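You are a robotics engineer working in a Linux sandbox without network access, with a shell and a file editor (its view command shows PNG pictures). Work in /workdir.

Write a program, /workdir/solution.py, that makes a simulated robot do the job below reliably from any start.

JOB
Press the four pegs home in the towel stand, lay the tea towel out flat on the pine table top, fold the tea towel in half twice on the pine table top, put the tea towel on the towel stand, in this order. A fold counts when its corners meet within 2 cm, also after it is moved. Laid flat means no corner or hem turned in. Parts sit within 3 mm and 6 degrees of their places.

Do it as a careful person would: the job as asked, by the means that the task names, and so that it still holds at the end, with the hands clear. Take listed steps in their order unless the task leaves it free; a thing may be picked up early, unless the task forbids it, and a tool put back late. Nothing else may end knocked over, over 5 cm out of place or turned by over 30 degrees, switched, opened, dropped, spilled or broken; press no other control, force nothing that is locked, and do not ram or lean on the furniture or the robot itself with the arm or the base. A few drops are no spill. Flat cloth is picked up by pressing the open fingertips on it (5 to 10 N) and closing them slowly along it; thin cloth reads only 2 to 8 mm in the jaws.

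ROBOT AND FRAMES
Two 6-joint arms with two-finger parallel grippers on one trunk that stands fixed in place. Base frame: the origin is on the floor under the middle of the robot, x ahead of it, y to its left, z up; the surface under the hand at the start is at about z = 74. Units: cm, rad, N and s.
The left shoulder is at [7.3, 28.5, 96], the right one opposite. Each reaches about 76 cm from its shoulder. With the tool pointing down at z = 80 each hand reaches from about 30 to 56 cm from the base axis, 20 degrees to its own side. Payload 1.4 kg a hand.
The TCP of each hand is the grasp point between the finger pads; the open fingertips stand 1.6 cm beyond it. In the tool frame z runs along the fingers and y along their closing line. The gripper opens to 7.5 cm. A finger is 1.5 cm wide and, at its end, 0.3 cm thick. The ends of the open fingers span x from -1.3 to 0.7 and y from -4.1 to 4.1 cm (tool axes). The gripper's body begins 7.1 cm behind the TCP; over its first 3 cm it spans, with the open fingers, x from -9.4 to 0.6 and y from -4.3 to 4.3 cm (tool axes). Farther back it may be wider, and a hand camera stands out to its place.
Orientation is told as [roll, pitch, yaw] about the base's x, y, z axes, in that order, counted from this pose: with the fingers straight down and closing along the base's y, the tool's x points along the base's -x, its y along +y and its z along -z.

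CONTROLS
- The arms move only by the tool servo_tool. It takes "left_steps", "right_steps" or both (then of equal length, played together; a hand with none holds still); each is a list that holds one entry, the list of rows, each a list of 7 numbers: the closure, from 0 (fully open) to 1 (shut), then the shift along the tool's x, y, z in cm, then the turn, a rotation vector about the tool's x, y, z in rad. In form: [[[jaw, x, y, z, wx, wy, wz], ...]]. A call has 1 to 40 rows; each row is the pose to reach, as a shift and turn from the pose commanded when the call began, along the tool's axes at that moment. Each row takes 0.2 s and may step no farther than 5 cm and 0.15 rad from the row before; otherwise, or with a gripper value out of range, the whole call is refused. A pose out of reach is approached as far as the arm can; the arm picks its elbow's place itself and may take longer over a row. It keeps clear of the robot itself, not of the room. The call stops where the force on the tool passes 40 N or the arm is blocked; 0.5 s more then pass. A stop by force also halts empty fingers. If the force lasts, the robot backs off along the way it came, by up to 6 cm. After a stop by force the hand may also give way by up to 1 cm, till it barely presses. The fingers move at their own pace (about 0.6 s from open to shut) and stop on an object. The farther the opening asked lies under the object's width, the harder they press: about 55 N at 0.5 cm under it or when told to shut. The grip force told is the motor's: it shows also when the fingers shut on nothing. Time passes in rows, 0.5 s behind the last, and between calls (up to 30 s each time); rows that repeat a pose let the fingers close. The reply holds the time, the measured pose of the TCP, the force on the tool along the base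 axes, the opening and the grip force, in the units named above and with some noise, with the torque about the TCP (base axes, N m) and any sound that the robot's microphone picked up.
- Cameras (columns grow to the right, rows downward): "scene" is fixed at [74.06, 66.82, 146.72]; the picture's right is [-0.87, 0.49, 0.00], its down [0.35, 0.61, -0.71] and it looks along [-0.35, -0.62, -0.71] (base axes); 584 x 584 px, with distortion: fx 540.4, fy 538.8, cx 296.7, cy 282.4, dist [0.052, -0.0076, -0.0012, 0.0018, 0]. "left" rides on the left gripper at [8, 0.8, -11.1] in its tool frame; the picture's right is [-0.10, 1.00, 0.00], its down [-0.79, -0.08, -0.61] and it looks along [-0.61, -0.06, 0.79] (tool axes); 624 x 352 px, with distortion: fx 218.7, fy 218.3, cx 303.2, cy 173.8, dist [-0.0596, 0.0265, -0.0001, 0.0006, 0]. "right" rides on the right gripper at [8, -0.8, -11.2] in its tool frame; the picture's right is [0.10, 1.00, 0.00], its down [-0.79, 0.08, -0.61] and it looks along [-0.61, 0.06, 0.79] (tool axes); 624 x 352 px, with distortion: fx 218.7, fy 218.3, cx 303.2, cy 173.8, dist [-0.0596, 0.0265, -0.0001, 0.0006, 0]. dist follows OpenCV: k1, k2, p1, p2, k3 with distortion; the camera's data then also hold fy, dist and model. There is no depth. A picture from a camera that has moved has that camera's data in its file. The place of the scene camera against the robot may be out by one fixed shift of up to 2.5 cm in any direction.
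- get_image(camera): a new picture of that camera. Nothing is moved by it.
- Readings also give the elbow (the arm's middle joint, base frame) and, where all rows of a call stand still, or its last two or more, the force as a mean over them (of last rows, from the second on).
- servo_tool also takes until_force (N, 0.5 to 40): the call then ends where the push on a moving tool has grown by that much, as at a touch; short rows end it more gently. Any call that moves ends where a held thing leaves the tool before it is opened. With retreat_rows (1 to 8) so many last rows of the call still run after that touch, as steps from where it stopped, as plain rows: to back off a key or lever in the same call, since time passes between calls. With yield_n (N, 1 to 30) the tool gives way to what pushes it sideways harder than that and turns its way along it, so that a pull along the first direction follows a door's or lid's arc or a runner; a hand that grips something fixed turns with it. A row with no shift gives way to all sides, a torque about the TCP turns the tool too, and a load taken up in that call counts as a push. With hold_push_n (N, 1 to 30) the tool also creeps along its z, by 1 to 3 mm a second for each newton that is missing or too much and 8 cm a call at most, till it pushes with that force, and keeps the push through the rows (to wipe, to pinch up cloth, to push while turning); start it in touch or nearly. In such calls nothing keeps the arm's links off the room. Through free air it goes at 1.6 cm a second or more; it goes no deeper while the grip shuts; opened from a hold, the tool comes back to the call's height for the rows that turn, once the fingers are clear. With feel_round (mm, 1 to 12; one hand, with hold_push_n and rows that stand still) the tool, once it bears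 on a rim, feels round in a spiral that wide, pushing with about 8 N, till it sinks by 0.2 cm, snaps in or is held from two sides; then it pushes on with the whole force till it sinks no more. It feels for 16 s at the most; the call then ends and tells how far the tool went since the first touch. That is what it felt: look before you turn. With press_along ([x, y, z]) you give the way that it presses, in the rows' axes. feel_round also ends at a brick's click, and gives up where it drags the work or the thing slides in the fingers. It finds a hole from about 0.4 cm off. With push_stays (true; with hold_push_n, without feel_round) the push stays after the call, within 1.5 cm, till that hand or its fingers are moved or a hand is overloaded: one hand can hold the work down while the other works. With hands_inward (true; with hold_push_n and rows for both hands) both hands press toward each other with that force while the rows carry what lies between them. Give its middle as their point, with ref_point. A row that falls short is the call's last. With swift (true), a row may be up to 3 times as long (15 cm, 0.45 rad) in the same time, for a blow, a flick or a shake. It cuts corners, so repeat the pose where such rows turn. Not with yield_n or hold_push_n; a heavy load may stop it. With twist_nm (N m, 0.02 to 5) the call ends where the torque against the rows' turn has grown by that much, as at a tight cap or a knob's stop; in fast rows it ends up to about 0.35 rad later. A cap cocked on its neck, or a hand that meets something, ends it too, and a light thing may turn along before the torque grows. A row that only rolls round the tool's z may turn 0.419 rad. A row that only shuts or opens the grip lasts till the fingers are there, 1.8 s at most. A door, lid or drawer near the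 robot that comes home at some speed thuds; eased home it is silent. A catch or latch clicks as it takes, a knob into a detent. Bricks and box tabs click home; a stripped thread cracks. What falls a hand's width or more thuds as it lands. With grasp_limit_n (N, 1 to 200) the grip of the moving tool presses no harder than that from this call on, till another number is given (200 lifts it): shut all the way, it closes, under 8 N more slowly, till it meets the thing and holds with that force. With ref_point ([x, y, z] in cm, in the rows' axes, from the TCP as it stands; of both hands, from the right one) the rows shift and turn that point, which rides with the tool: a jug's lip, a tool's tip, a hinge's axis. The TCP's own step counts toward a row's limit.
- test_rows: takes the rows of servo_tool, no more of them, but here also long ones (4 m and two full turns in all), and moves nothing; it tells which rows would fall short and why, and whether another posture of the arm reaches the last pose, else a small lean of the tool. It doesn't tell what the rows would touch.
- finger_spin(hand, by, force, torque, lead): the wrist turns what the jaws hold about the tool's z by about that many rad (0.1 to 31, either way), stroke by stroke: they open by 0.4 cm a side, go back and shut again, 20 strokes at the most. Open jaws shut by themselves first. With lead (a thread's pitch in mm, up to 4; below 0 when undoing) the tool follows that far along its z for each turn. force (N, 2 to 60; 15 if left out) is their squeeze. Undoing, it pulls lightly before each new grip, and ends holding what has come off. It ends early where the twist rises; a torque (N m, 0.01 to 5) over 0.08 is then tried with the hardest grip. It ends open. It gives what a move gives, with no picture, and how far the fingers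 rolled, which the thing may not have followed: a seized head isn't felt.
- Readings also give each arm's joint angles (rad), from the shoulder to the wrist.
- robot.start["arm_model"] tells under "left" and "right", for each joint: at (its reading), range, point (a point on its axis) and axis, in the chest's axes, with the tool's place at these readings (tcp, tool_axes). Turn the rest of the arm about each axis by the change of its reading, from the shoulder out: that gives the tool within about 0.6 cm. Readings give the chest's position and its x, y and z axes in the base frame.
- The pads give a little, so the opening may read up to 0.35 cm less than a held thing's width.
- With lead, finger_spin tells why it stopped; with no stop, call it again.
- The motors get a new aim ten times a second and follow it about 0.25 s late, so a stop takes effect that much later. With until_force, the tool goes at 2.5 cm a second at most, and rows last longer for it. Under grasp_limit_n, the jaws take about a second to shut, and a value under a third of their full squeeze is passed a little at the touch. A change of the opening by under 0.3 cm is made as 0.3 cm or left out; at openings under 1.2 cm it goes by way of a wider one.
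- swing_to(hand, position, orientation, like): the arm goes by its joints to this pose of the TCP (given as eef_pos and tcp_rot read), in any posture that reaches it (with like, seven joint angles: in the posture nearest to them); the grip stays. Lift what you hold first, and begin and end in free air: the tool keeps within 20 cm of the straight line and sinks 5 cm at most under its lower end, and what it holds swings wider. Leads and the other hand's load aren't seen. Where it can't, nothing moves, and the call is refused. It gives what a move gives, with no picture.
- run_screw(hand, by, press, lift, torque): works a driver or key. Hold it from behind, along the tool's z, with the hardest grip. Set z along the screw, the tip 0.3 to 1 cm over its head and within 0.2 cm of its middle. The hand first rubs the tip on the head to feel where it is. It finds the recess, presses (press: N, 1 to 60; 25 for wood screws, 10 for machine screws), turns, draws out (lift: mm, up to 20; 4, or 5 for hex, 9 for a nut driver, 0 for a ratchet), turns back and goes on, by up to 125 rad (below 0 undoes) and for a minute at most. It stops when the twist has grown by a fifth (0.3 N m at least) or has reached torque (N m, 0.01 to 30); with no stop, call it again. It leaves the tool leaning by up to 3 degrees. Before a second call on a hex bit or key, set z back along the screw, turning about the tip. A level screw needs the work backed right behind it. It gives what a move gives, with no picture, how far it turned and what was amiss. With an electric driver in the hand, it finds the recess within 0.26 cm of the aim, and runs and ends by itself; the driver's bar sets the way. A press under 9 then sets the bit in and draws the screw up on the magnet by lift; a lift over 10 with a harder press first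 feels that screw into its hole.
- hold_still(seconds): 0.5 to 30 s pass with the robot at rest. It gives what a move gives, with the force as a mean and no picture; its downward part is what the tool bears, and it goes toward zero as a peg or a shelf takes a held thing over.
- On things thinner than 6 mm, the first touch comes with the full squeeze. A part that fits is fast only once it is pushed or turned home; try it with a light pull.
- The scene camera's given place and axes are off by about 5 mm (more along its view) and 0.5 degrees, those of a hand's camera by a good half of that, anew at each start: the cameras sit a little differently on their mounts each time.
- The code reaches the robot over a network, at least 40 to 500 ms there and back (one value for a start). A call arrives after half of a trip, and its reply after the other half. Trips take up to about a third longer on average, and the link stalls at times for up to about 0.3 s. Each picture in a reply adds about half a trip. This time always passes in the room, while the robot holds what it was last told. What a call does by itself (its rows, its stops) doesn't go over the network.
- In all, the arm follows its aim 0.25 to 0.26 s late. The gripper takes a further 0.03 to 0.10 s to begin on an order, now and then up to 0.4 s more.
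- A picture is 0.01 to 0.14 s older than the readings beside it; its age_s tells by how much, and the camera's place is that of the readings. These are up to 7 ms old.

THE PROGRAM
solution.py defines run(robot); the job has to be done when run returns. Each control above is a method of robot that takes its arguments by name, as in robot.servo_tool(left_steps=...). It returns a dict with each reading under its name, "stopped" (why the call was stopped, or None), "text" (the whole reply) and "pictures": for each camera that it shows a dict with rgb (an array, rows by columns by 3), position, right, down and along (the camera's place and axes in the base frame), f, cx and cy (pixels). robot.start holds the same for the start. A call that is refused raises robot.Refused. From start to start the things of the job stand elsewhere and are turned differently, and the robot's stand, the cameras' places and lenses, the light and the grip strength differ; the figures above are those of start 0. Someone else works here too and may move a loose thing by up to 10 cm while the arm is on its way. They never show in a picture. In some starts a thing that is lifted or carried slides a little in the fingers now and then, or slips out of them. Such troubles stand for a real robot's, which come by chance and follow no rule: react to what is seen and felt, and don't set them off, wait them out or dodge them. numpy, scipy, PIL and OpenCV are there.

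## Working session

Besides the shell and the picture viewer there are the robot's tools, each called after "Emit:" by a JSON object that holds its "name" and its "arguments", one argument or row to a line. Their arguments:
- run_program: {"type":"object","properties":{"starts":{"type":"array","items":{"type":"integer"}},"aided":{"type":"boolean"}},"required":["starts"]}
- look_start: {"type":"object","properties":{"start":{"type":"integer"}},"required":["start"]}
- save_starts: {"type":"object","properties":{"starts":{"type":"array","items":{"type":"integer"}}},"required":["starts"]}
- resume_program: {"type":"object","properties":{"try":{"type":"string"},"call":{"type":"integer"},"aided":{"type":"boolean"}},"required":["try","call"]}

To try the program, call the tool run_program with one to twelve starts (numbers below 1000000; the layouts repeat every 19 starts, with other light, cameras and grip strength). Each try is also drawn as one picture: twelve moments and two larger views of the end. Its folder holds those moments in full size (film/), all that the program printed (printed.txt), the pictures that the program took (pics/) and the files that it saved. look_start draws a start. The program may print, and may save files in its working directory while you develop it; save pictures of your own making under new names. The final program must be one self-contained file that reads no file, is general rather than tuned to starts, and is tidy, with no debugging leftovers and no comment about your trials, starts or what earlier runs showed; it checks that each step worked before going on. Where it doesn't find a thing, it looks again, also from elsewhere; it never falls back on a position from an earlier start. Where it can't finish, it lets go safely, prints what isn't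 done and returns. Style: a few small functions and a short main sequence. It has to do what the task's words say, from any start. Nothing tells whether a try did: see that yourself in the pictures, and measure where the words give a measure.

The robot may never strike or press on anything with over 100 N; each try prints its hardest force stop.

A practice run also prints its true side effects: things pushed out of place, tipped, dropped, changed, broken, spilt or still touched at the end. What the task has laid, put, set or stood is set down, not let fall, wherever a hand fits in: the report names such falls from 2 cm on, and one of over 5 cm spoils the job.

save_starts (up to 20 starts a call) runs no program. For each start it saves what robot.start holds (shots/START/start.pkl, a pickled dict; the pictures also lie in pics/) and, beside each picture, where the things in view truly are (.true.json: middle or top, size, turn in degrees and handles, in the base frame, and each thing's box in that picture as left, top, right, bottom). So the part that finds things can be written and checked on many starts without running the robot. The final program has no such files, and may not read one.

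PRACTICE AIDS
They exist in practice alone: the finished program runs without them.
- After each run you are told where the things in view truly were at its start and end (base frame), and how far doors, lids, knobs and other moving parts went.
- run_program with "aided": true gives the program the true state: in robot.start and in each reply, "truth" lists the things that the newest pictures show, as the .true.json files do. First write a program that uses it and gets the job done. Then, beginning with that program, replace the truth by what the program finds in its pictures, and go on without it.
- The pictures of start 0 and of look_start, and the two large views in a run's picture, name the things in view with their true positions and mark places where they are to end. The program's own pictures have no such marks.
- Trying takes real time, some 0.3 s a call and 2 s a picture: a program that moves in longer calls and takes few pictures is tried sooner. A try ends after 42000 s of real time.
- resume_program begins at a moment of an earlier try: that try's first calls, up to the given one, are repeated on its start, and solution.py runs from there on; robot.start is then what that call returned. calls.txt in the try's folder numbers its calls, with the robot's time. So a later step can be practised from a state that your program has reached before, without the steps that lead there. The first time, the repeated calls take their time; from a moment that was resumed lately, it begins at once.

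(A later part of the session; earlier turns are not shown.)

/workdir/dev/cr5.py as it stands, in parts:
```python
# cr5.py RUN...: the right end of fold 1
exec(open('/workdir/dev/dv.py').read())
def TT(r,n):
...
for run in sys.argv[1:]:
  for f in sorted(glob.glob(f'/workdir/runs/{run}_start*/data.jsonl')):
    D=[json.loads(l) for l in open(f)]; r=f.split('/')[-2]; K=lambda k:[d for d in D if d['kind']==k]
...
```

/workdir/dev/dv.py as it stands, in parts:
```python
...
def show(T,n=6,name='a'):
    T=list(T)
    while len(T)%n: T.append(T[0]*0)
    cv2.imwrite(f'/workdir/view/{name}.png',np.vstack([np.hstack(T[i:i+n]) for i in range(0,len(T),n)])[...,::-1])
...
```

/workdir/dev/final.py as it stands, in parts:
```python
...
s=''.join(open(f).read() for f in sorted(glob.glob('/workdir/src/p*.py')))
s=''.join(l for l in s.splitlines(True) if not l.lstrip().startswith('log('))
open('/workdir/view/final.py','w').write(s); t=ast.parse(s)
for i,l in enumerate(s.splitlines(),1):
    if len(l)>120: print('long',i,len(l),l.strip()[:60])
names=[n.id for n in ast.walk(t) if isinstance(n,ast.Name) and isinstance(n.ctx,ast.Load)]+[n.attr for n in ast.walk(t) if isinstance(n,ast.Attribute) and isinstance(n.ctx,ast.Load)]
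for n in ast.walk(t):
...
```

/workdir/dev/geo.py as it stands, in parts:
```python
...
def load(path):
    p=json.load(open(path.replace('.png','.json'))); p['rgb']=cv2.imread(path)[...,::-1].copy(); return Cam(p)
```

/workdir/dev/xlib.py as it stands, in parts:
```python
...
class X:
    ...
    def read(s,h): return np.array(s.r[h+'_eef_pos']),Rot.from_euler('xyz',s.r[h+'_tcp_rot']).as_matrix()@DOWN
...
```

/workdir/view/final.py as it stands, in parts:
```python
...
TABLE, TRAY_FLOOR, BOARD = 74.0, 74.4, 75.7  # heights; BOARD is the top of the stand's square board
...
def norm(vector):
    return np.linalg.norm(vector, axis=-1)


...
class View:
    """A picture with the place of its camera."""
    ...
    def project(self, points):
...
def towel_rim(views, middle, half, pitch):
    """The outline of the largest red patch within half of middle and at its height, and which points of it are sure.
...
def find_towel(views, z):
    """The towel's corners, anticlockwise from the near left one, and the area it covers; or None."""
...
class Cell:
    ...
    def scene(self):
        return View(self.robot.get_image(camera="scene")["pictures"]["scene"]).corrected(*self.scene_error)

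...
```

Emit:
{"name": "run_program", "arguments": {
  "starts": [228,229,230,231,232,233,234,235,236,237,238,239]
}}

```text
start 228: the program ran to its end; ended at 884 s after 559 calls; force stops 0; side effects: none; picture: runs/127_start228/film.png
truly, at the start (base frame, cm): towel stand middle [47.8, 27.0, 74.8], turned -93.0 degrees; pine peg middle [35.9, -19.9, 77.4], turned -88.0 degrees; pine peg middle [36.2, -25.0, 77.4], turned -88.0 degrees; pine peg middle [36.4, -30.2, 77.4], turned -88.0 degrees; pine peg middle [36.6, -35.4, 77.4], turned -88.0 degrees; tea towel middle [58.4, -30.1, 75.2], its own corners [[44.1, -16.2, 74.1], [46.0, -40.5, 74.1], [71.2, -42.8, 74.1], [70.9, -19.5, 74.1]], 48% lying open; pine table top top [69.5, 40.0, 74.0], turned -90.0 degrees; towel stand top [47.8, 27.0, 75.7], turned -93.0 degrees; peg tray middle [36.3, -27.6, 74.6], turned -88.0 degrees
truly, at the end (base frame, cm): towel stand middle [47.6, 27.0, 74.8], turned -93.0 degrees; pine peg middle [36.1, 39.9, 77.5], turned 1.0 degrees; pine peg middle [60.5, 38.5, 77.5], turned -8.0 degrees; pine peg middle [59.1, 14.2, 77.5], turned -21.0 degrees; pine peg middle [34.7, 15.6, 77.5], turned -18.0 degrees; tea towel middle [48.2, 27.1, 76.3], its own corners [[36.5, 25.1, 76.2], [35.8, 25.5, 76.0], [35.9, 26.3, 76.1], [36.5, 25.4, 76.1]], 27% lying open; pine table top top [69.5, 40.0, 74.0], turned -90.0 degrees; towel stand top [47.6, 27.0, 75.7], turned -93.0 degrees; peg tray middle [36.3, -27.7, 74.6], turned -88.0 degrees

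start 229: the program ran to its end; ended at 928 s after 525 calls; force stops 0; side effects: none; picture: runs/127_start229/film.png
truly, at the start (base frame, cm): towel stand middle [51.6, 34.0, 74.8], turned -111.0 degrees; pine peg middle [37.6, -23.8, 77.4], turned -94.0 degrees; pine peg middle [37.2, -29.0, 77.4], turned -94.0 degrees; pine peg middle [36.9, -34.2, 77.4], turned -94.0 degrees; pine peg middle [36.5, -39.4, 77.4], turned -94.0 degrees; tea towel middle [58.4, -30.1, 75.2], its own corners [[44.1, -16.2, 74.1], [46.0, -40.5, 74.1], [71.2, -42.8, 74.1], [70.9, -19.5, 74.1]], 48% lying open; pine table top top [69.5, 40.0, 74.0], turned -90.0 degrees; towel stand top [51.6, 34.0, 75.7], turned -111.0 degrees; peg tray middle [37.1, -31.6, 74.6], turned -94.0 degrees
truly, at the end (base frame, cm): towel stand middle [51.4, 34.0, 74.8], turned -110.0 degrees; pine peg middle [67.1, 41.1, 77.5], turned -11.0 degrees; pine peg middle [44.2, 49.7, 77.5], turned 14.0 degrees; pine peg middle [35.7, 26.8, 77.5], turned -9.0 degrees; pine peg middle [58.5, 18.3, 77.5], turned -5.0 degrees; tea towel middle [51.9, 33.5, 76.5], its own corners [[39.5, 33.2, 76.2], [40.8, 33.3, 75.8], [39.9, 33.7, 76.0], [39.8, 33.4, 76.1]], 27% lying open; pine table top top [69.5, 40.0, 74.0], turned -90.0 degrees; towel stand top [51.4, 34.0, 75.7], turned -110.0 degrees; peg tray middle [37.1, -31.6, 74.6], turned -94.0 degrees

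start 230: the program ran to its end; ended at 837 s after 577 calls; force stops 0; side effects: none; picture: runs/127_start230/film.png
truly, at the start (base frame, cm): towel stand middle [49.7, 41.4, 74.8], turned -82.0 degrees; pine peg middle [37.3, -19.6, 77.4], turned -95.0 degrees; pine peg middle [36.9, -24.8, 77.4], turned -95.0 degrees; pine peg middle [36.5, -30.0, 77.4], turned -95.0 degrees; pine peg middle [36.0, -35.2, 77.4], turned -95.0 degrees; tea towel middle [58.4, -30.1, 75.2], its own corners [[44.1, -16.2, 74.1], [46.0, -40.5, 74.1], [71.2, -42.8, 74.1], [70.9, -19.5, 74.1]], 48% lying open; pine table top top [69.5, 40.0, 74.0], turned -90.0 degrees; towel stand top [49.7, 41.4, 75.7], turned -82.0 degrees; peg tray middle [36.7, -27.4, 74.6], turned -95.0 degrees
truly, at the end (base frame, cm): towel stand middle [49.5, 41.4, 74.8], turned -82.0 degrees; pine peg middle [63.3, 30.9, 77.5], turned -28.0 degrees; pine peg middle [60.0, 55.1, 77.5], turned 5.0 degrees; pine peg middle [35.8, 51.8, 77.5], turned 23.0 degrees; pine peg middle [39.1, 27.6, 77.5], turned -7.0 degrees; tea towel middle [51.4, 41.9, 76.6], its own corners [[40.2, 38.7, 76.3], [39.9, 38.7, 75.8], [39.9, 39.0, 75.9], [40.8, 40.0, 76.1]], 24% lying open; pine table top top [69.5, 40.0, 74.0], turned -90.0 degrees; towel stand top [49.5, 41.4, 75.7], turned -82.0 degrees; peg tray middle [36.7, -27.4, 74.6], turned -94.0 degrees

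start 231: the program ran to its end; ended at 799 s after 527 calls; force stops 0; side effects: none; picture: runs/127_start231/film.png
truly, at the start (base frame, cm): towel stand middle [51.1, 34.1, 74.8], turned -65.0 degrees; pine peg middle [35.9, -23.4, 77.4], turned -89.0 degrees; pine peg middle [36.0, -28.6, 77.4], turned -89.0 degrees; pine peg middle [36.1, -33.8, 77.4], turned -89.0 degrees; pine peg middle [36.2, -39.0, 77.4], turned -89.0 degrees; tea towel middle [58.4, -30.1, 75.2], its own corners [[44.1, -16.2, 74.1], [46.0, -40.5, 74.1], [71.2, -42.8, 74.1], [70.9, -19.5, 74.1]], 48% lying open; pine table top top [69.5, 40.0, 74.0], turned -90.0 degrees; towel stand top [51.1, 34.1, 75.7], turned -65.0 degrees; peg tray middle [36.0, -31.2, 74.6], turned -89.0 degrees
truly, at the end (base frame, cm): towel stand middle [51.1, 34.1, 74.8], turned -65.0 degrees; pine peg middle [57.0, 50.3, 77.5], turned 4.0 degrees; pine peg middle [34.9, 40.0, 77.5], turned 8.0 degrees; pine peg middle [67.2, 28.2, 77.5], turned -1.0 degrees; pine peg middle [45.1, 17.9, 77.5], turned -4.0 degrees; tea towel middle [52.7, 34.6, 76.3], its own corners [[41.4, 28.7, 76.4], [41.5, 28.8, 75.8], [41.7, 29.3, 76.0], [41.6, 30.4, 76.1]], 27% lying open; pine table top top [69.5, 40.0, 74.0], turned -90.0 degrees; towel stand top [51.1, 34.1, 75.7], turned -65.0 degrees; peg tray middle [36.0, -31.2, 74.6], turned -89.0 degrees

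start 232: the program ran to its end; ended at 813 s after 555 calls; force stops 0; side effects: none; picture: runs/127_start232/film.png
truly, at the start (base frame, cm): towel stand middle [52.1, 24.2, 74.8], turned -116.0 degrees; pine peg middle [36.4, -20.9, 77.4], turned -86.0 degrees; pine peg middle [36.8, -26.1, 77.4], turned -86.0 degrees; pine peg middle [37.2, -31.3, 77.4], turned -86.0 degrees; pine peg middle [37.5, -36.5, 77.4], turned -86.0 degrees; tea towel middle [58.4, -30.1, 75.2], its own corners [[44.1, -16.2, 74.1], [46.0, -40.5, 74.1], [71.2, -42.8, 74.1], [70.9, -19.5, 74.1]], 48% lying open; pine table top top [69.5, 40.0, 74.0], turned -90.0 degrees; towel stand top [52.1, 24.2, 75.7], turned -116.0 degrees; peg tray middle [37.0, -28.7, 74.6], turned -86.0 degrees
truly, at the end (base frame, cm): towel stand middle [52.1, 24.2, 74.8], turned -116.0 degrees; pine peg middle [68.4, 29.8, 77.5], turned -16.0 degrees; pine peg middle [46.4, 40.5, 77.5], turned -1.0 degrees; pine peg middle [35.7, 18.6, 77.5], turned -21.0 degrees; pine peg middle [57.6, 7.8, 77.5], turned -9.0 degrees; tea towel middle [54.0, 23.5, 76.4], its own corners [[42.1, 26.2, 76.3], [42.2, 25.6, 75.8], [41.7, 26.4, 75.9], [42.3, 25.9, 76.1]], 27% lying open; pine table top top [69.5, 40.0, 74.0], turned -90.0 degrees; towel stand top [52.1, 24.2, 75.7], turned -116.0 degrees; peg tray middle [37.0, -28.7, 74.6], turned -86.0 degrees

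start 233: the program ran to its end; ended at 783 s after 551 calls; force stops 0; side effects: none; picture: runs/127_start233/film.png
truly, at the start (base frame, cm): towel stand middle [49.5, 34.2, 74.8], turned -69.0 degrees; pine peg middle [38.3, -23.5, 77.4], turned -93.0 degrees; pine peg middle [38.0, -28.7, 77.4], turned -93.0 degrees; pine peg middle [37.7, -33.9, 77.4], turned -93.0 degrees; pine peg middle [37.4, -39.1, 77.4], turned -93.0 degrees; tea towel middle [58.4, -30.1, 75.2], its own corners [[44.1, -16.2, 74.1], [46.0, -40.5, 74.1], [71.2, -42.8, 74.1], [70.9, -19.5, 74.1]], 48% lying open; pine table top top [69.5, 40.0, 74.0], turned -90.0 degrees; towel stand top [49.5, 34.2, 75.7], turned -69.0 degrees; peg tray middle [37.8, -31.3, 74.6], turned -93.0 degrees
truly, at the end (base frame, cm): towel stand middle [49.3, 34.2, 74.8], turned -69.0 degrees; pine peg middle [56.3, 50.0, 77.5], turned 0.0 degrees; pine peg middle [33.5, 41.3, 77.5], turned 5.0 degrees; pine peg middle [65.0, 27.1, 77.5], turned -2.0 degrees; pine peg middle [42.1, 18.5, 77.5], turned -10.0 degrees; tea towel middle [51.1, 34.7, 76.2], its own corners [[40.2, 29.5, 76.3], [40.4, 29.0, 75.8], [39.4, 29.6, 75.8], [40.1, 29.0, 76.2]], 28% lying open; pine table top top [69.5, 40.0, 74.0], turned -90.0 degrees; towel stand top [49.3, 34.2, 75.7], turned -69.0 degrees; peg tray middle [37.8, -31.3, 74.6], turned -93.0 degrees

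start 234: the program ran to its end; ended at 850 s after 573 calls; force stops 1, the hardest at 40 N; side effects: none; picture: runs/127_start234/film.png
truly, at the start (base frame, cm): towel stand middle [50.0, 33.9, 74.8], turned -97.0 degrees; pine peg middle [35.8, -19.5, 77.4], turned -89.0 degrees; pine peg middle [35.9, -24.7, 77.4], turned -89.0 degrees; pine peg middle [36.0, -29.9, 77.4], turned -89.0 degrees; pine peg middle [36.0, -35.1, 77.4], turned -89.0 degrees; tea towel middle [58.4, -30.1, 75.2], its own corners [[44.1, -16.2, 74.1], [46.0, -40.5, 74.1], [71.2, -42.8, 74.1], [70.9, -19.5, 74.1]], 48% lying open; pine table top top [69.5, 40.0, 74.0], turned -90.0 degrees; towel stand top [50.0, 33.9, 75.7], turned -97.0 degrees; peg tray middle [35.9, -27.3, 74.6], turned -89.0 degrees
truly, at the end (base frame, cm): towel stand middle [50.0, 33.9, 74.8], turned -97.0 degrees; pine peg middle [39.3, 47.5, 77.5], turned 2.0 degrees; pine peg middle [63.6, 44.6, 77.5], turned -1.0 degrees; pine peg middle [60.7, 20.4, 77.5], turned -20.0 degrees; pine peg middle [36.4, 23.2, 77.5], turned -9.0 degrees; tea towel middle [51.7, 34.2, 76.4], its own corners [[39.2, 33.3, 76.3], [39.4, 32.0, 75.8], [39.3, 32.5, 75.9], [40.2, 34.6, 76.2]], 27% lying open; pine table top top [69.5, 40.0, 74.0], turned -90.0 degrees; towel stand top [50.0, 33.9, 75.7], turned -97.0 degrees; peg tray middle [35.9, -27.3, 74.6], turned -89.0 degrees

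start 235: the program ran to its end; ended at 806 s after 552 calls; force stops 0; side effects: none; picture: runs/127_start235/film.png
truly, at the start (base frame, cm): towel stand middle [48.9, 41.0, 74.8], turned -74.0 degrees; pine peg middle [37.4, -23.5, 77.4], turned -94.0 degrees; pine peg middle [37.1, -28.7, 77.4], turned -94.0 degrees; pine peg middle [36.8, -33.9, 77.4], turned -94.0 degrees; pine peg middle [36.5, -39.1, 77.4], turned -94.0 degrees; tea towel middle [58.4, -30.1, 75.2], its own corners [[44.1, -16.2, 74.1], [46.0, -40.5, 74.1], [71.2, -42.8, 74.1], [70.9, -19.5, 74.1]], 48% lying open; pine table top top [69.5, 40.0, 74.0], turned -90.0 degrees; towel stand top [48.9, 41.0, 75.7], turned -74.0 degrees; peg tray middle [37.0, -31.3, 74.6], turned -94.0 degrees
truly, at the end (base frame, cm): towel stand middle [48.8, 41.1, 74.8], turned -74.0 degrees; pine peg middle [57.2, 56.1, 77.5], turned 5.0 degrees; pine peg middle [33.7, 49.5, 77.5], turned 19.0 degrees; pine peg middle [63.8, 32.6, 77.5], turned 3.0 degrees; pine peg middle [40.3, 26.0, 77.5], turned 5.0 degrees; tea towel middle [49.5, 40.8, 76.6], its own corners [[39.0, 36.3, 76.3], [38.7, 36.2, 75.8], [38.5, 36.7, 75.9], [39.3, 37.2, 76.1]], 24% lying open; pine table top top [69.5, 40.0, 74.0], turned -90.0 degrees; towel stand top [48.8, 41.1, 75.7], turned -74.0 degrees; peg tray middle [36.9, -31.3, 74.6], turned -94.0 degrees

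start 236: the program ran to its end; ended at 834 s after 570 calls; force stops 0; side effects: none; picture: runs/127_start236/film.png
truly, at the start (base frame, cm): towel stand middle [50.2, 30.3, 74.8], turned -72.0 degrees; pine peg middle [37.4, -20.1, 77.4], turned -91.0 degrees; pine peg middle [37.3, -25.3, 77.4], turned -91.0 degrees; pine peg middle [37.3, -30.5, 77.4], turned -91.0 degrees; pine peg middle [37.2, -35.7, 77.4], turned -91.0 degrees; tea towel middle [58.4, -30.1, 75.2], its own corners [[44.1, -16.2, 74.1], [46.0, -40.5, 74.1], [71.2, -42.8, 74.1], [70.9, -19.5, 74.1]], 48% lying open; pine table top top [69.5, 40.0, 74.0], turned -90.0 degrees; towel stand top [50.2, 30.3, 75.7], turned -72.0 degrees; peg tray middle [37.3, -27.9, 74.6], turned -91.0 degrees
truly, at the end (base frame, cm): towel stand middle [49.9, 30.5, 74.8], turned -73.0 degrees; pine peg middle [34.7, 38.7, 77.5], turned -8.0 degrees; pine peg middle [58.0, 45.7, 77.5], turned -3.0 degrees; pine peg middle [65.1, 22.3, 77.5], turned -24.0 degrees; pine peg middle [41.9, 15.2, 77.6], turned -19.0 degrees; tea towel middle [51.5, 31.6, 76.3], its own corners [[40.1, 26.5, 76.4], [40.6, 27.3, 75.8], [40.1, 26.4, 76.0], [39.9, 27.5, 76.2]], 27% lying open; pine table top top [69.5, 40.0, 74.0], turned -90.0 degrees; towel stand top [49.9, 30.5, 75.7], turned -73.0 degrees; peg tray middle [37.3, -27.9, 74.6], turned -91.0 degrees

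start 237: the program ran to its end; ended at 885 s after 543 calls; force stops 0; side effects: none; picture: runs/127_start237/film.png
truly, at the start (base frame, cm): towel stand middle [50.0, 35.6, 74.8], turned -95.0 degrees; pine peg middle [37.8, -24.1, 77.4], turned -89.0 degrees; pine peg middle [37.9, -29.3, 77.4], turned -89.0 degrees; pine peg middle [38.0, -34.5, 77.4], turned -89.0 degrees; pine peg middle [38.1, -39.7, 77.4], turned -89.0 degrees; tea towel middle [58.4, -30.1, 75.2], its own corners [[44.1, -16.2, 74.1], [46.0, -40.5, 74.1], [71.2, -42.8, 74.1], [70.9, -19.5, 74.1]], 48% lying open; pine table top top [69.5, 40.0, 74.0], turned -90.0 degrees; towel stand top [50.0, 35.6, 75.7], turned -95.0 degrees; peg tray middle [37.9, -31.9, 74.6], turned -89.0 degrees
truly, at the end (base frame, cm): towel stand middle [49.5, 35.4, 74.8], turned -95.0 degrees; pine peg middle [38.4, 48.7, 77.6], turned 12.0 degrees; pine peg middle [62.8, 46.4, 77.5], turned 8.0 degrees; pine peg middle [60.5, 22.1, 77.5], turned -5.0 degrees; pine peg middle [36.1, 24.4, 77.5], turned 3.0 degrees; tea towel middle [50.8, 35.6, 76.8], its own corners [[38.7, 34.7, 76.2], [39.1, 35.0, 75.8], [38.7, 35.2, 76.0], [39.3, 35.9, 76.1]], 25% lying open; pine table top top [69.5, 40.0, 74.0], turned -90.0 degrees; towel stand top [49.5, 35.4, 75.7], turned -95.0 degrees; peg tray middle [37.9, -31.9, 74.6], turned -89.0 degrees

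start 238: the program ran to its end; ended at 787 s after 563 calls; force stops 0; side effects: none; picture: runs/127_start238/film.png
truly, at the start (base frame, cm): towel stand middle [51.4, 29.5, 74.8], turned -75.0 degrees; pine peg middle [36.8, -19.6, 77.4], turned -87.0 degrees; pine peg middle [37.1, -24.8, 77.4], turned -87.0 degrees; pine peg middle [37.3, -30.0, 77.4], turned -87.0 degrees; pine peg middle [37.6, -35.2, 77.4], turned -87.0 degrees; tea towel middle [58.4, -30.1, 75.2], its own corners [[44.1, -16.2, 74.1], [46.0, -40.5, 74.1], [71.2, -42.8, 74.1], [70.9, -19.5, 74.1]], 48% lying open; pine table top top [69.5, 40.0, 74.0], turned -90.0 degrees; towel stand top [51.4, 29.5, 75.7], turned -75.0 degrees; peg tray middle [37.2, -27.4, 74.6], turned -87.0 degrees
truly, at the end (base frame, cm): towel stand middle [51.2, 29.5, 74.8], turned -75.0 degrees; pine peg middle [36.2, 38.0, 77.5], turned -8.0 degrees; pine peg middle [59.7, 44.5, 77.5], turned 1.0 degrees; pine peg middle [66.3, 21.0, 77.5], turned -13.0 degrees; pine peg middle [42.7, 14.5, 77.5], turned -17.0 degrees; tea towel middle [52.7, 30.2, 76.4], its own corners [[41.5, 25.6, 76.3], [41.2, 25.8, 75.8], [40.9, 26.0, 75.9], [41.8, 27.5, 76.2]], 26% lying open; pine table top top [69.5, 40.0, 74.0], turned -90.0 degrees; towel stand top [51.2, 29.5, 75.7], turned -75.0 degrees; peg tray middle [37.2, -27.4, 74.6], turned -87.0 degrees

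start 239: the program ran to its end; ended at 784 s after 545 calls; force stops 0; side effects: none; picture: runs/127_start239/film.png
truly, at the start (base frame, cm): towel stand middle [51.5, 37.4, 74.8], turned -100.0 degrees; pine peg middle [36.8, -21.0, 77.4], turned -94.0 degrees; pine peg middle [36.4, -26.2, 77.4], turned -94.0 degrees; pine peg middle [36.1, -31.4, 77.4], turned -94.0 degrees; pine peg middle [35.8, -36.5, 77.4], turned -94.0 degrees; tea towel middle [58.4, -30.1, 75.2], its own corners [[44.1, -16.2, 74.1], [46.0, -40.5, 74.1], [71.2, -42.8, 74.1], [70.9, -19.5, 74.1]], 48% lying open; pine table top top [69.5, 40.0, 74.0], turned -90.0 degrees; towel stand top [51.5, 37.4, 75.7], turned -100.0 degrees; peg tray middle [36.3, -28.8, 74.6], turned -94.0 degrees
truly, at the end (base frame, cm): towel stand middle [51.2, 37.3, 74.8], turned -100.0 degrees; pine peg middle [61.0, 23.1, 77.5], turned -31.0 degrees; pine peg middle [65.4, 47.1, 77.5], turned -4.0 degrees; pine peg middle [41.3, 51.4, 77.5], turned 17.0 degrees; pine peg middle [37.0, 27.4, 77.5], turned 2.0 degrees; tea towel middle [52.2, 37.3, 76.4], its own corners [[40.6, 36.3, 76.2], [40.5, 35.6, 75.8], [40.3, 36.4, 75.8], [40.5, 35.8, 76.2]], 27% lying open; pine table top top [69.5, 40.0, 74.0], turned -90.0 degrees; towel stand top [51.2, 37.3, 75.7], turned -100.0 degrees; peg tray middle [36.3, -28.8, 74.6], turned -94.0 degrees
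```

```bash
cd /workdir; cmp solution.py view/final.py && echo same; ls runs/127_start228 runs/127_start228/film; for d in runs/127_start*; do echo "== $d: $(cat $d/printed.txt | head -5)"; done
cat > dev/sp.py <<'E'
import numpy as np, itertools, sys, json
def spread(c):
    c=np.array(c); n='ABCD'
    return {n[i]+n[j]:round(float(np.linalg.norm(c[i]-c[j])),2) for i,j in itertools.combinations(range(4),2)}
for line in sys.stdin:
    if line.strip():
        k,c=line.split(None,1); s=spread(json.loads(c)); print(k,max(s.values()),s)
E
python3 dev/sp.py <<'E'
228 [[36.5, 25.1, 76.2], [35.8, 25.5, 76.0], [35.9, 26.3, 76.1], [36.5, 25.4, 76.1]]
229 [[39.5, 33.2, 76.2], [40.8, 33.3, 75.8], [39.9, 33.7, 76.0], [39.8, 33.4, 76.1]]
230 [[40.2, 38.7, 76.3], [39.9, 38.7, 75.8], [39.9, 39.0, 75.9], [40.8, 40.0, 76.1]]
231 [[41.4, 28.7, 76.4], [41.5, 28.8, 75.8], [41.7, 29.3, 76.0], [41.6, 30.4, 76.1]]
232 [[42.1, 26.2, 76.3], [42.2, 25.6, 75.8], [41.7, 26.4, 75.9], [42.3, 25.9, 76.1]]
233 [[40.2, 29.5, 76.3], [40.4, 29.0, 75.8], [39.4, 29.6, 75.8], [40.1, 29.0, 76.2]]
234 [[39.2, 33.3, 76.3], [39.4, 32.0, 75.8], [39.3, 32.5, 75.9], [40.2, 34.6, 76.2]]
235 [[39.0, 36.3, 76.3], [38.7, 36.2, 75.8], [38.5, 36.7, 75.9], [39.3, 37.2, 76.1]]
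236 [[40.1, 26.5, 76.4], [40.6, 27.3, 75.8], [40.1, 26.4, 76.0], [39.9, 27.5, 76.2]]
237 [[38.7, 34.7, 76.2], [39.1, 35.0, 75.8], [38.7, 35.2, 76.0], [39.3, 35.9, 76.1]]
238 [[41.5, 25.6, 76.3], [41.2, 25.8, 75.8], [40.9, 26.0, 75.9], [41.8, 27.5, 76.2]]
239 [[40.6, 36.3, 76.2], [40.5, 35.6, 75.8], [40.3, 36.4, 75.8], [40.5, 35.8, 76.2]]
E
```

```text
same
runs/127_start228:
calls.txt
film
film.png
pics
printed.txt
solution.py

runs/127_start228/film:
00_0s.png
01_36s.png
02_83s.png
03_129s.png
04_199s.png
05_276s.png
06_421s.png
07_473s.png
08_583s.png
09_688s.png
10_801s.png
11_884s.png
== runs/127_start228: 
== runs/127_start229: 
== runs/127_start230: 
== runs/127_start231: 
== runs/127_start232: 
== runs/127_start233: 
== runs/127_start234: 
== runs/127_start235: 
== runs/127_start236: 
== runs/127_start237: 
== runs/127_start238: 
== runs/127_start239: 
228 1.35 {'AB': 0.83, 'AC': 1.35, 'AD': 0.32, 'BC': 0.81, 'BD': 0.71, 'CD': 1.08}
229 1.36 {'AB': 1.36, 'AC': 0.67, 'AD': 0.37, 'BC': 1.0, 'BD': 1.05, 'CD': 0.33}
230 1.61 {'AB': 0.58, 'AC': 0.58, 'AD': 1.45, 'BC': 0.32, 'BD': 1.61, 'CD': 1.36}
231 1.74 {'AB': 0.62, 'AC': 0.78, 'AD': 1.74, 'BC': 0.57, 'BD': 1.63, 'CD': 1.11}
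232 0.95 {'AB': 0.79, 'AC': 0.6, 'AD': 0.41, 'BC': 0.95, 'BD': 0.44, 'CD': 0.81}
233 1.17 {'AB': 0.73, 'AC': 0.95, 'AD': 0.52, 'BC': 1.17, 'BD': 0.5, 'CD': 1.0}
234 2.75 {'AB': 1.41, 'AC': 0.9, 'AD': 1.64, 'BC': 0.52, 'BD': 2.75, 'CD': 2.3}
235 1.2 {'AB': 0.59, 'AC': 0.75, 'AD': 0.97, 'BC': 0.55, 'BD': 1.2, 'CD': 0.96}
236 1.14 {'AB': 1.12, 'AC': 0.41, 'AD': 1.04, 'BC': 1.05, 'BD': 0.83, 'CD': 1.14}
237 1.35 {'AB': 0.64, 'AC': 0.54, 'AD': 1.35, 'BC': 0.49, 'BD': 0.97, 'CD': 0.93}
238 1.93 {'AB': 0.62, 'AC': 0.82, 'AD': 1.93, 'BC': 0.37, 'BD': 1.85, 'CD': 1.77}
239 0.82 {'AB': 0.81, 'AC': 0.51, 'AD': 0.51, 'BC': 0.82, 'BD': 0.45, 'CD': 0.75}
```

View /workdir/runs/127_start234/film.png

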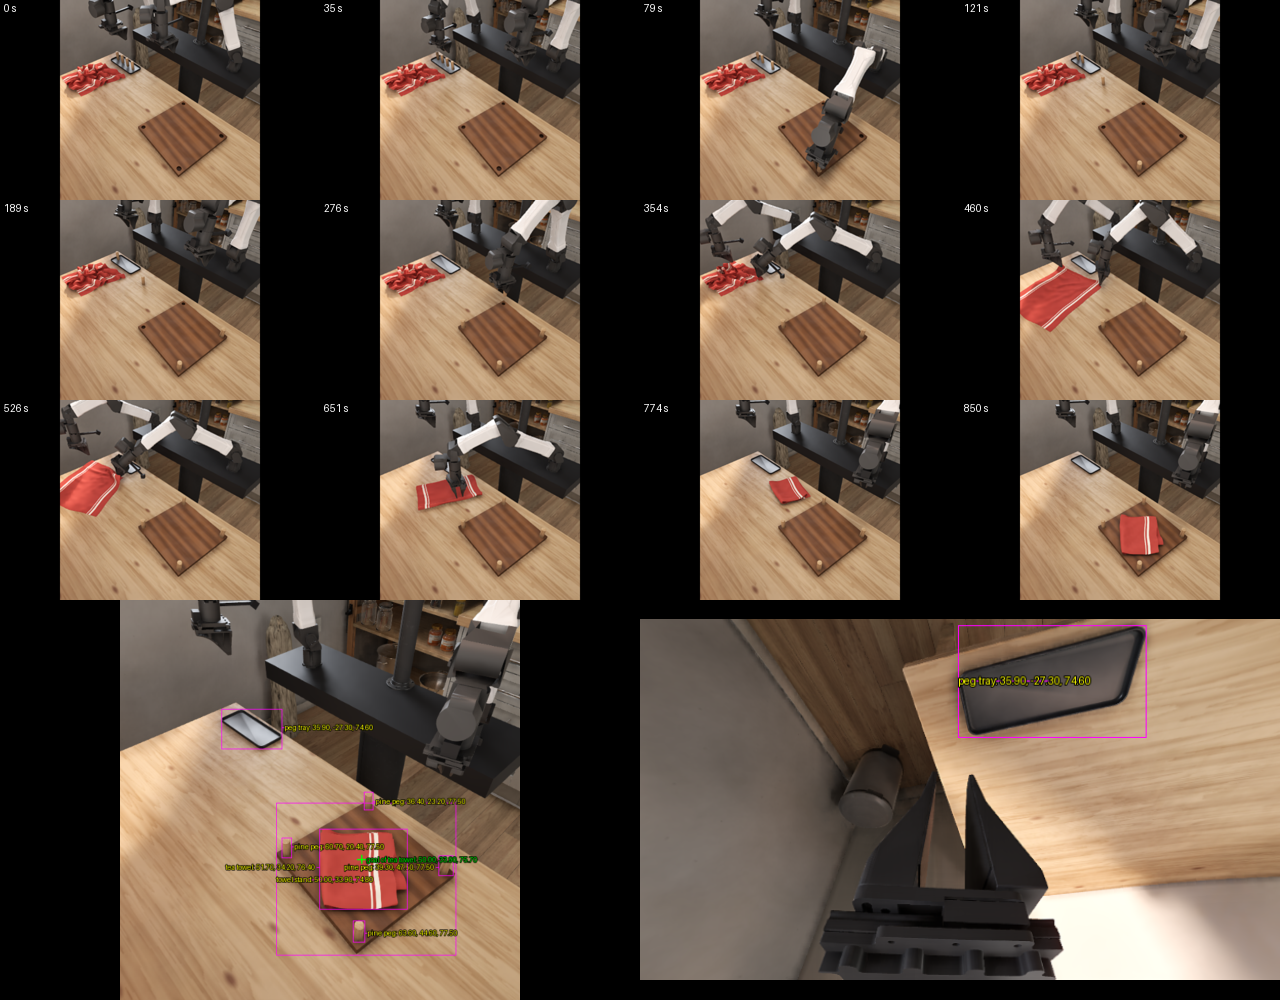

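```bash
cd /workdir; for d in runs/127_start*; do echo "$d $(ls $d/pics/*scene.png | xargs -n1 basename | sed 's/_scene.png//' | tr '\n' ' ')"; done; head -5 runs/127_start234/calls.txt; grep -n -i "stop\|force" runs/127_start234/calls.txt | head; cat dev/dv.py | head -40; cat runs/127_start234/pics/$(ls runs/127_start234/pics | grep scene.json | tail -1) | head -c 600
```

```text
runs/127_start228 000 002 022 024 047 085 107 148 169 201 225 271 272 361 362 493 559 560 591 608 
runs/127_start229 000 002 022 024 048 087 109 142 163 197 221 263 264 354 355 459 525 526 555 572 
runs/127_start230 000 002 021 023 046 084 107 142 163 198 222 266 267 356 361 477 551 552 608 625 
runs/127_start231 000 002 022 024 047 085 107 142 163 195 219 263 264 354 355 466 529 530 556 573 
runs/127_start232 000 002 021 023 046 084 106 149 171 207 231 273 274 354 355 481 550 551 586 603 
runs/127_start233 000 002 021 023 046 081 104 137 158 192 216 270 271 363 364 474 544 545 582 599 
runs/127_start234 000 002 022 024 047 083 108 143 165 197 223 269 270 378 383 507 575 576 603 620 
runs/127_start235 000 002 021 023 046 085 108 143 164 196 220 264 265 359 364 490 554 555 581 598 
runs/127_start236 000 002 021 023 046 084 106 141 162 194 218 263 264 351 352 481 564 565 601 618 
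runs/127_start237 000 002 022 024 047 089 111 144 165 199 223 268 269 355 356 477 547 548 574 591 
runs/127_start238 000 002 021 023 046 086 108 143 164 211 237 281 282 375 380 496 561 562 593 610 
runs/127_start239 000 002 021 023 047 085 107 142 163 197 221 265 266 353 354 467 535 536 574 591 
1 2.0 s servo_tool
2 2.2 s get_image
3 5.3 s servo_tool
4 6.5 s hold_still
5 6.7 s get_image
import sys,glob,pickle,time
for f in sorted(glob.glob('/workdir/src/p*.py')): exec(compile(open(f).read(),f,'exec'))
np.set_printoptions(precision=2,suppress=True,linewidth=200)
def tile(view,outs,label='',size=200,pad=25):
    uv=np.concatenate([view.project(o) for o in outs]); c=(uv.min(0)+uv.max(0))/2; r=max((uv.max(0)-uv.min(0)).max()/2+pad,20); k=size/(2*r)
    M=np.array([[k,0,size/2-k*c[0]],[0,k,size/2-k*c[1]]]); im=cv2.warpAffine(view.rgb.astype(np.uint8),M,(size,size),flags=cv2.INTER_CUBIC)
    for p in uv: cv2.circle(im,tuple(np.round((M@np.r_[p,1])*16).astype(int).tolist()),12,(0,255,0),-1,cv2.LINE_AA,4)
    cv2.putText(im,label,(3,13),0,0.42,(0,90,255),1,cv2.LINE_AA); return im
def show(T,n=6,name='a'):
    T=list(T)
    while len(T)%n: T.append(T[0]*0)
    cv2.imwrite(f'/workdir/view/{name}.png',np.vstack([np.hstack(T[i:i+n]) for i in range(0,len(T),n)])[...,::-1])
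import json
def shot(s):
    d=pickle.load(open(f'/workdir/shots/{s}/start.pkl','rb')); t=json.load(open(f'/workdir/shots/{s}/pics/000_scene.true.json'))['things']; return d,t
LAST={}
def note(v,o,m,x): LAST.update(v=v,o=o,m=m,x=x)
def rundir(r): return sorted(glob.glob('/workdir/runs/'+r+'*'))[-1] if '_' not in r else '/workdir/runs/'+r
def saved(r,n):
    f=glob.glob(f'{rundir(r)}/v{n:03d}_*.pkl')[0]; v=View.__new__(View); v.__dict__.update(pickle.load(open(f,'rb'))); v.rgb=v.rgb.astype(np.float32); v.name=f.split('/')[-1][1:-4]; return v
def tile2(v,uvs,label,size,box=None,pad=20):
    uv=np.concatenate(uvs) if uvs else np.zeros((0,2))
    if box is None: c=(uv.min(0)+uv.max(0))/2; r=max((uv.max(0)-uv.min(0)).max()/2+pad,20)
    else: c=np.array(box[:2]); r=box[2]
    k=size/(2*r); M=np.array([[k,0,size/2-k*c[0]],[0,k,size/2-k*c[1]]]); im=cv2.warpAffine(v.rgb.astype(np.uint8),M,(size,size),flags=cv2.INTER_CUBIC)
    for p in uv: cv2.circle(im,tuple(np.round((M@np.r_[p,1])*16).astype(int).tolist()),10,(0,255,0),-1,cv2.LINE_AA,4)
    cv2.putText(im,label,(3,13),0,0.42,(0,90,255),1,cv2.LINE_AA); return im
_fit = fit
def fit(view, outline, *a, **k):
    r = _fit(view, outline, *a, **k); note(view, outline(r[0][None])[0], r[1], r[0]); return r
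def log(*a): pass
{"position": [92.14, 64.9, 147.17], "right": [-0.715, 0.6991, 0.0], "down": [0.4879, 0.499, -0.7162], "along": [-0.5008, -0.5121, -0.6979], "f": 558.2, "cx": 296.7, "cy": 282.4, "fy": 556.6, "dist": [0.052, -0.0076, -0.0012, 0.0018, 0], "model": "radial", "age_s": 0.03}
```

```bash
cd /workdir; cat > dev/fin.py <<'E'
exec(open('/workdir/dev/dv.py').read())
run,idx,half,size,cols=sys.argv[1],int(sys.argv[2]),float(sys.argv[3]),int(sys.argv[4]),int(sys.argv[5])
T=[]
for d in sorted(glob.glob(f'/workdir/runs/{run}_start*')):
    f=sorted(glob.glob(d+'/pics/*scene.png'))[idx]; p=json.load(open(f[:-3]+'json')); p['rgb']=cv2.imread(f)[...,::-1]; v=View(p)
    z=BOARD+.6 if idx==-1 else TABLE
    rim,sure=towel_rim([v],np.array([62,8,z]),66,0.2); c=(rim.min(0)+rim.max(0))/2
    s=np.linspace(half,-half,size); g=c+np.stack([*np.meshgrid(s,s,indexing='ij'),np.zeros((size,size))],-1)
    px=v.project(g).astype(np.float32); im=cv2.remap(v.rgb.astype(np.uint8),px[...,0],px[...,1],cv2.INTER_CUBIC)
    r=find_towel([v],z); print(d[-3:],f[-13:-10],None if r is None else (norm(r[0]-np.roll(r[0],-1,0)),round(r[1]/1360,3)))
    cv2.putText(im,d[-3:],(3,13),0,0.45,(0,90,255),1,cv2.LINE_AA); T.append(im)
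show(T,cols,sys.argv[6])
E
python3 dev/fin.py 127 -7 26 300 4 a; python3 dev/fin.py 127 -5 22 280 4 b; python3 dev/fin.py 127 -1 21 260 4 c
```

```text
228 361 (array([33.5 , 40.41, 34.21, 39.93]), 0.997)
229 354 (array([33.86, 40.13, 34.15, 39.79]), 0.996)
230 356 None
231 354 (array([34.17, 40.91, 35.08, 40.48]), 1.034)
232 354 (array([33.43, 40.33, 33.96, 39.83]), 0.995)
233 363 (array([33.03, 39.68, 33.68, 38.81]), 0.951)
234 378 None
235 359 None
236 351 (array([33.65, 40.29, 33.97, 39.73]), 0.987)
237 355 (array([33.71, 40.57, 34.3 , 39.88]), 0.997)
238 375 None
239 353 (array([32.89, 39.66, 33.86, 39.05]), 0.959)
228 493 (array([19.88, 34.62, 20.04, 35.43]), 0.528)
229 459 (array([19.59, 33.94, 19.87, 34.46]), 0.515)
230 477 (array([19.07, 34.09, 19.6 , 34.32]), 0.498)
231 466 (array([20.56, 34.65, 20.35, 35.8 ]), 0.537)
232 481 (array([18.97, 33.92, 20.04, 34.32]), 0.502)
233 474 (array([18.61, 33.63, 19.06, 33.63]), 0.482)
234 507 (array([19.05, 33.65, 19.23, 34.01]), 0.489)
235 490 (array([18.51, 33.9 , 19.32, 33.75]), 0.484)
236 481 (array([19.83, 33.79, 20.42, 34.37]), 0.514)
237 477 (array([21.37, 33.35, 19.7 , 25.03]), 0.383)
238 496 (array([19.24, 34.  , 19.86, 34.38]), 0.499)
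239 467 (array([18.7 , 33.72, 19.14, 33.72]), 0.483)
228 608 (array([17.84, 16.37, 20.4 , 18.73]), 0.277)
229 572 (array([16.77, 19.66, 15.88, 19.1 ]), 0.263)
230 625 (array([13.79, 15.93, 20.67, 17.57]), 0.233)
231 573 (array([21.21, 17.02, 22.58, 16.06]), 0.294)
232 603 (array([16.73, 20.49, 17.2 , 18.01]), 0.263)
233 599 (array([19.46, 16.67, 20.96, 17.  ]), 0.267)
234 620 (array([16.75, 20.37, 15.15, 18.27]), 0.253)
235 598 (array([12.42, 15.48, 20.32, 17.6 ]), 0.219)
236 618 (array([19.43, 16.47, 21.73, 15.64]), 0.277)
237 591 (array([17.4 , 18.98, 15.12, 16.6 ]), 0.238)
238 610 (array([15.38, 16.57, 20.04, 18.38]), 0.252)
239 591 (array([16.76, 16.12, 19.9 , 17.09]), 0.247)
```

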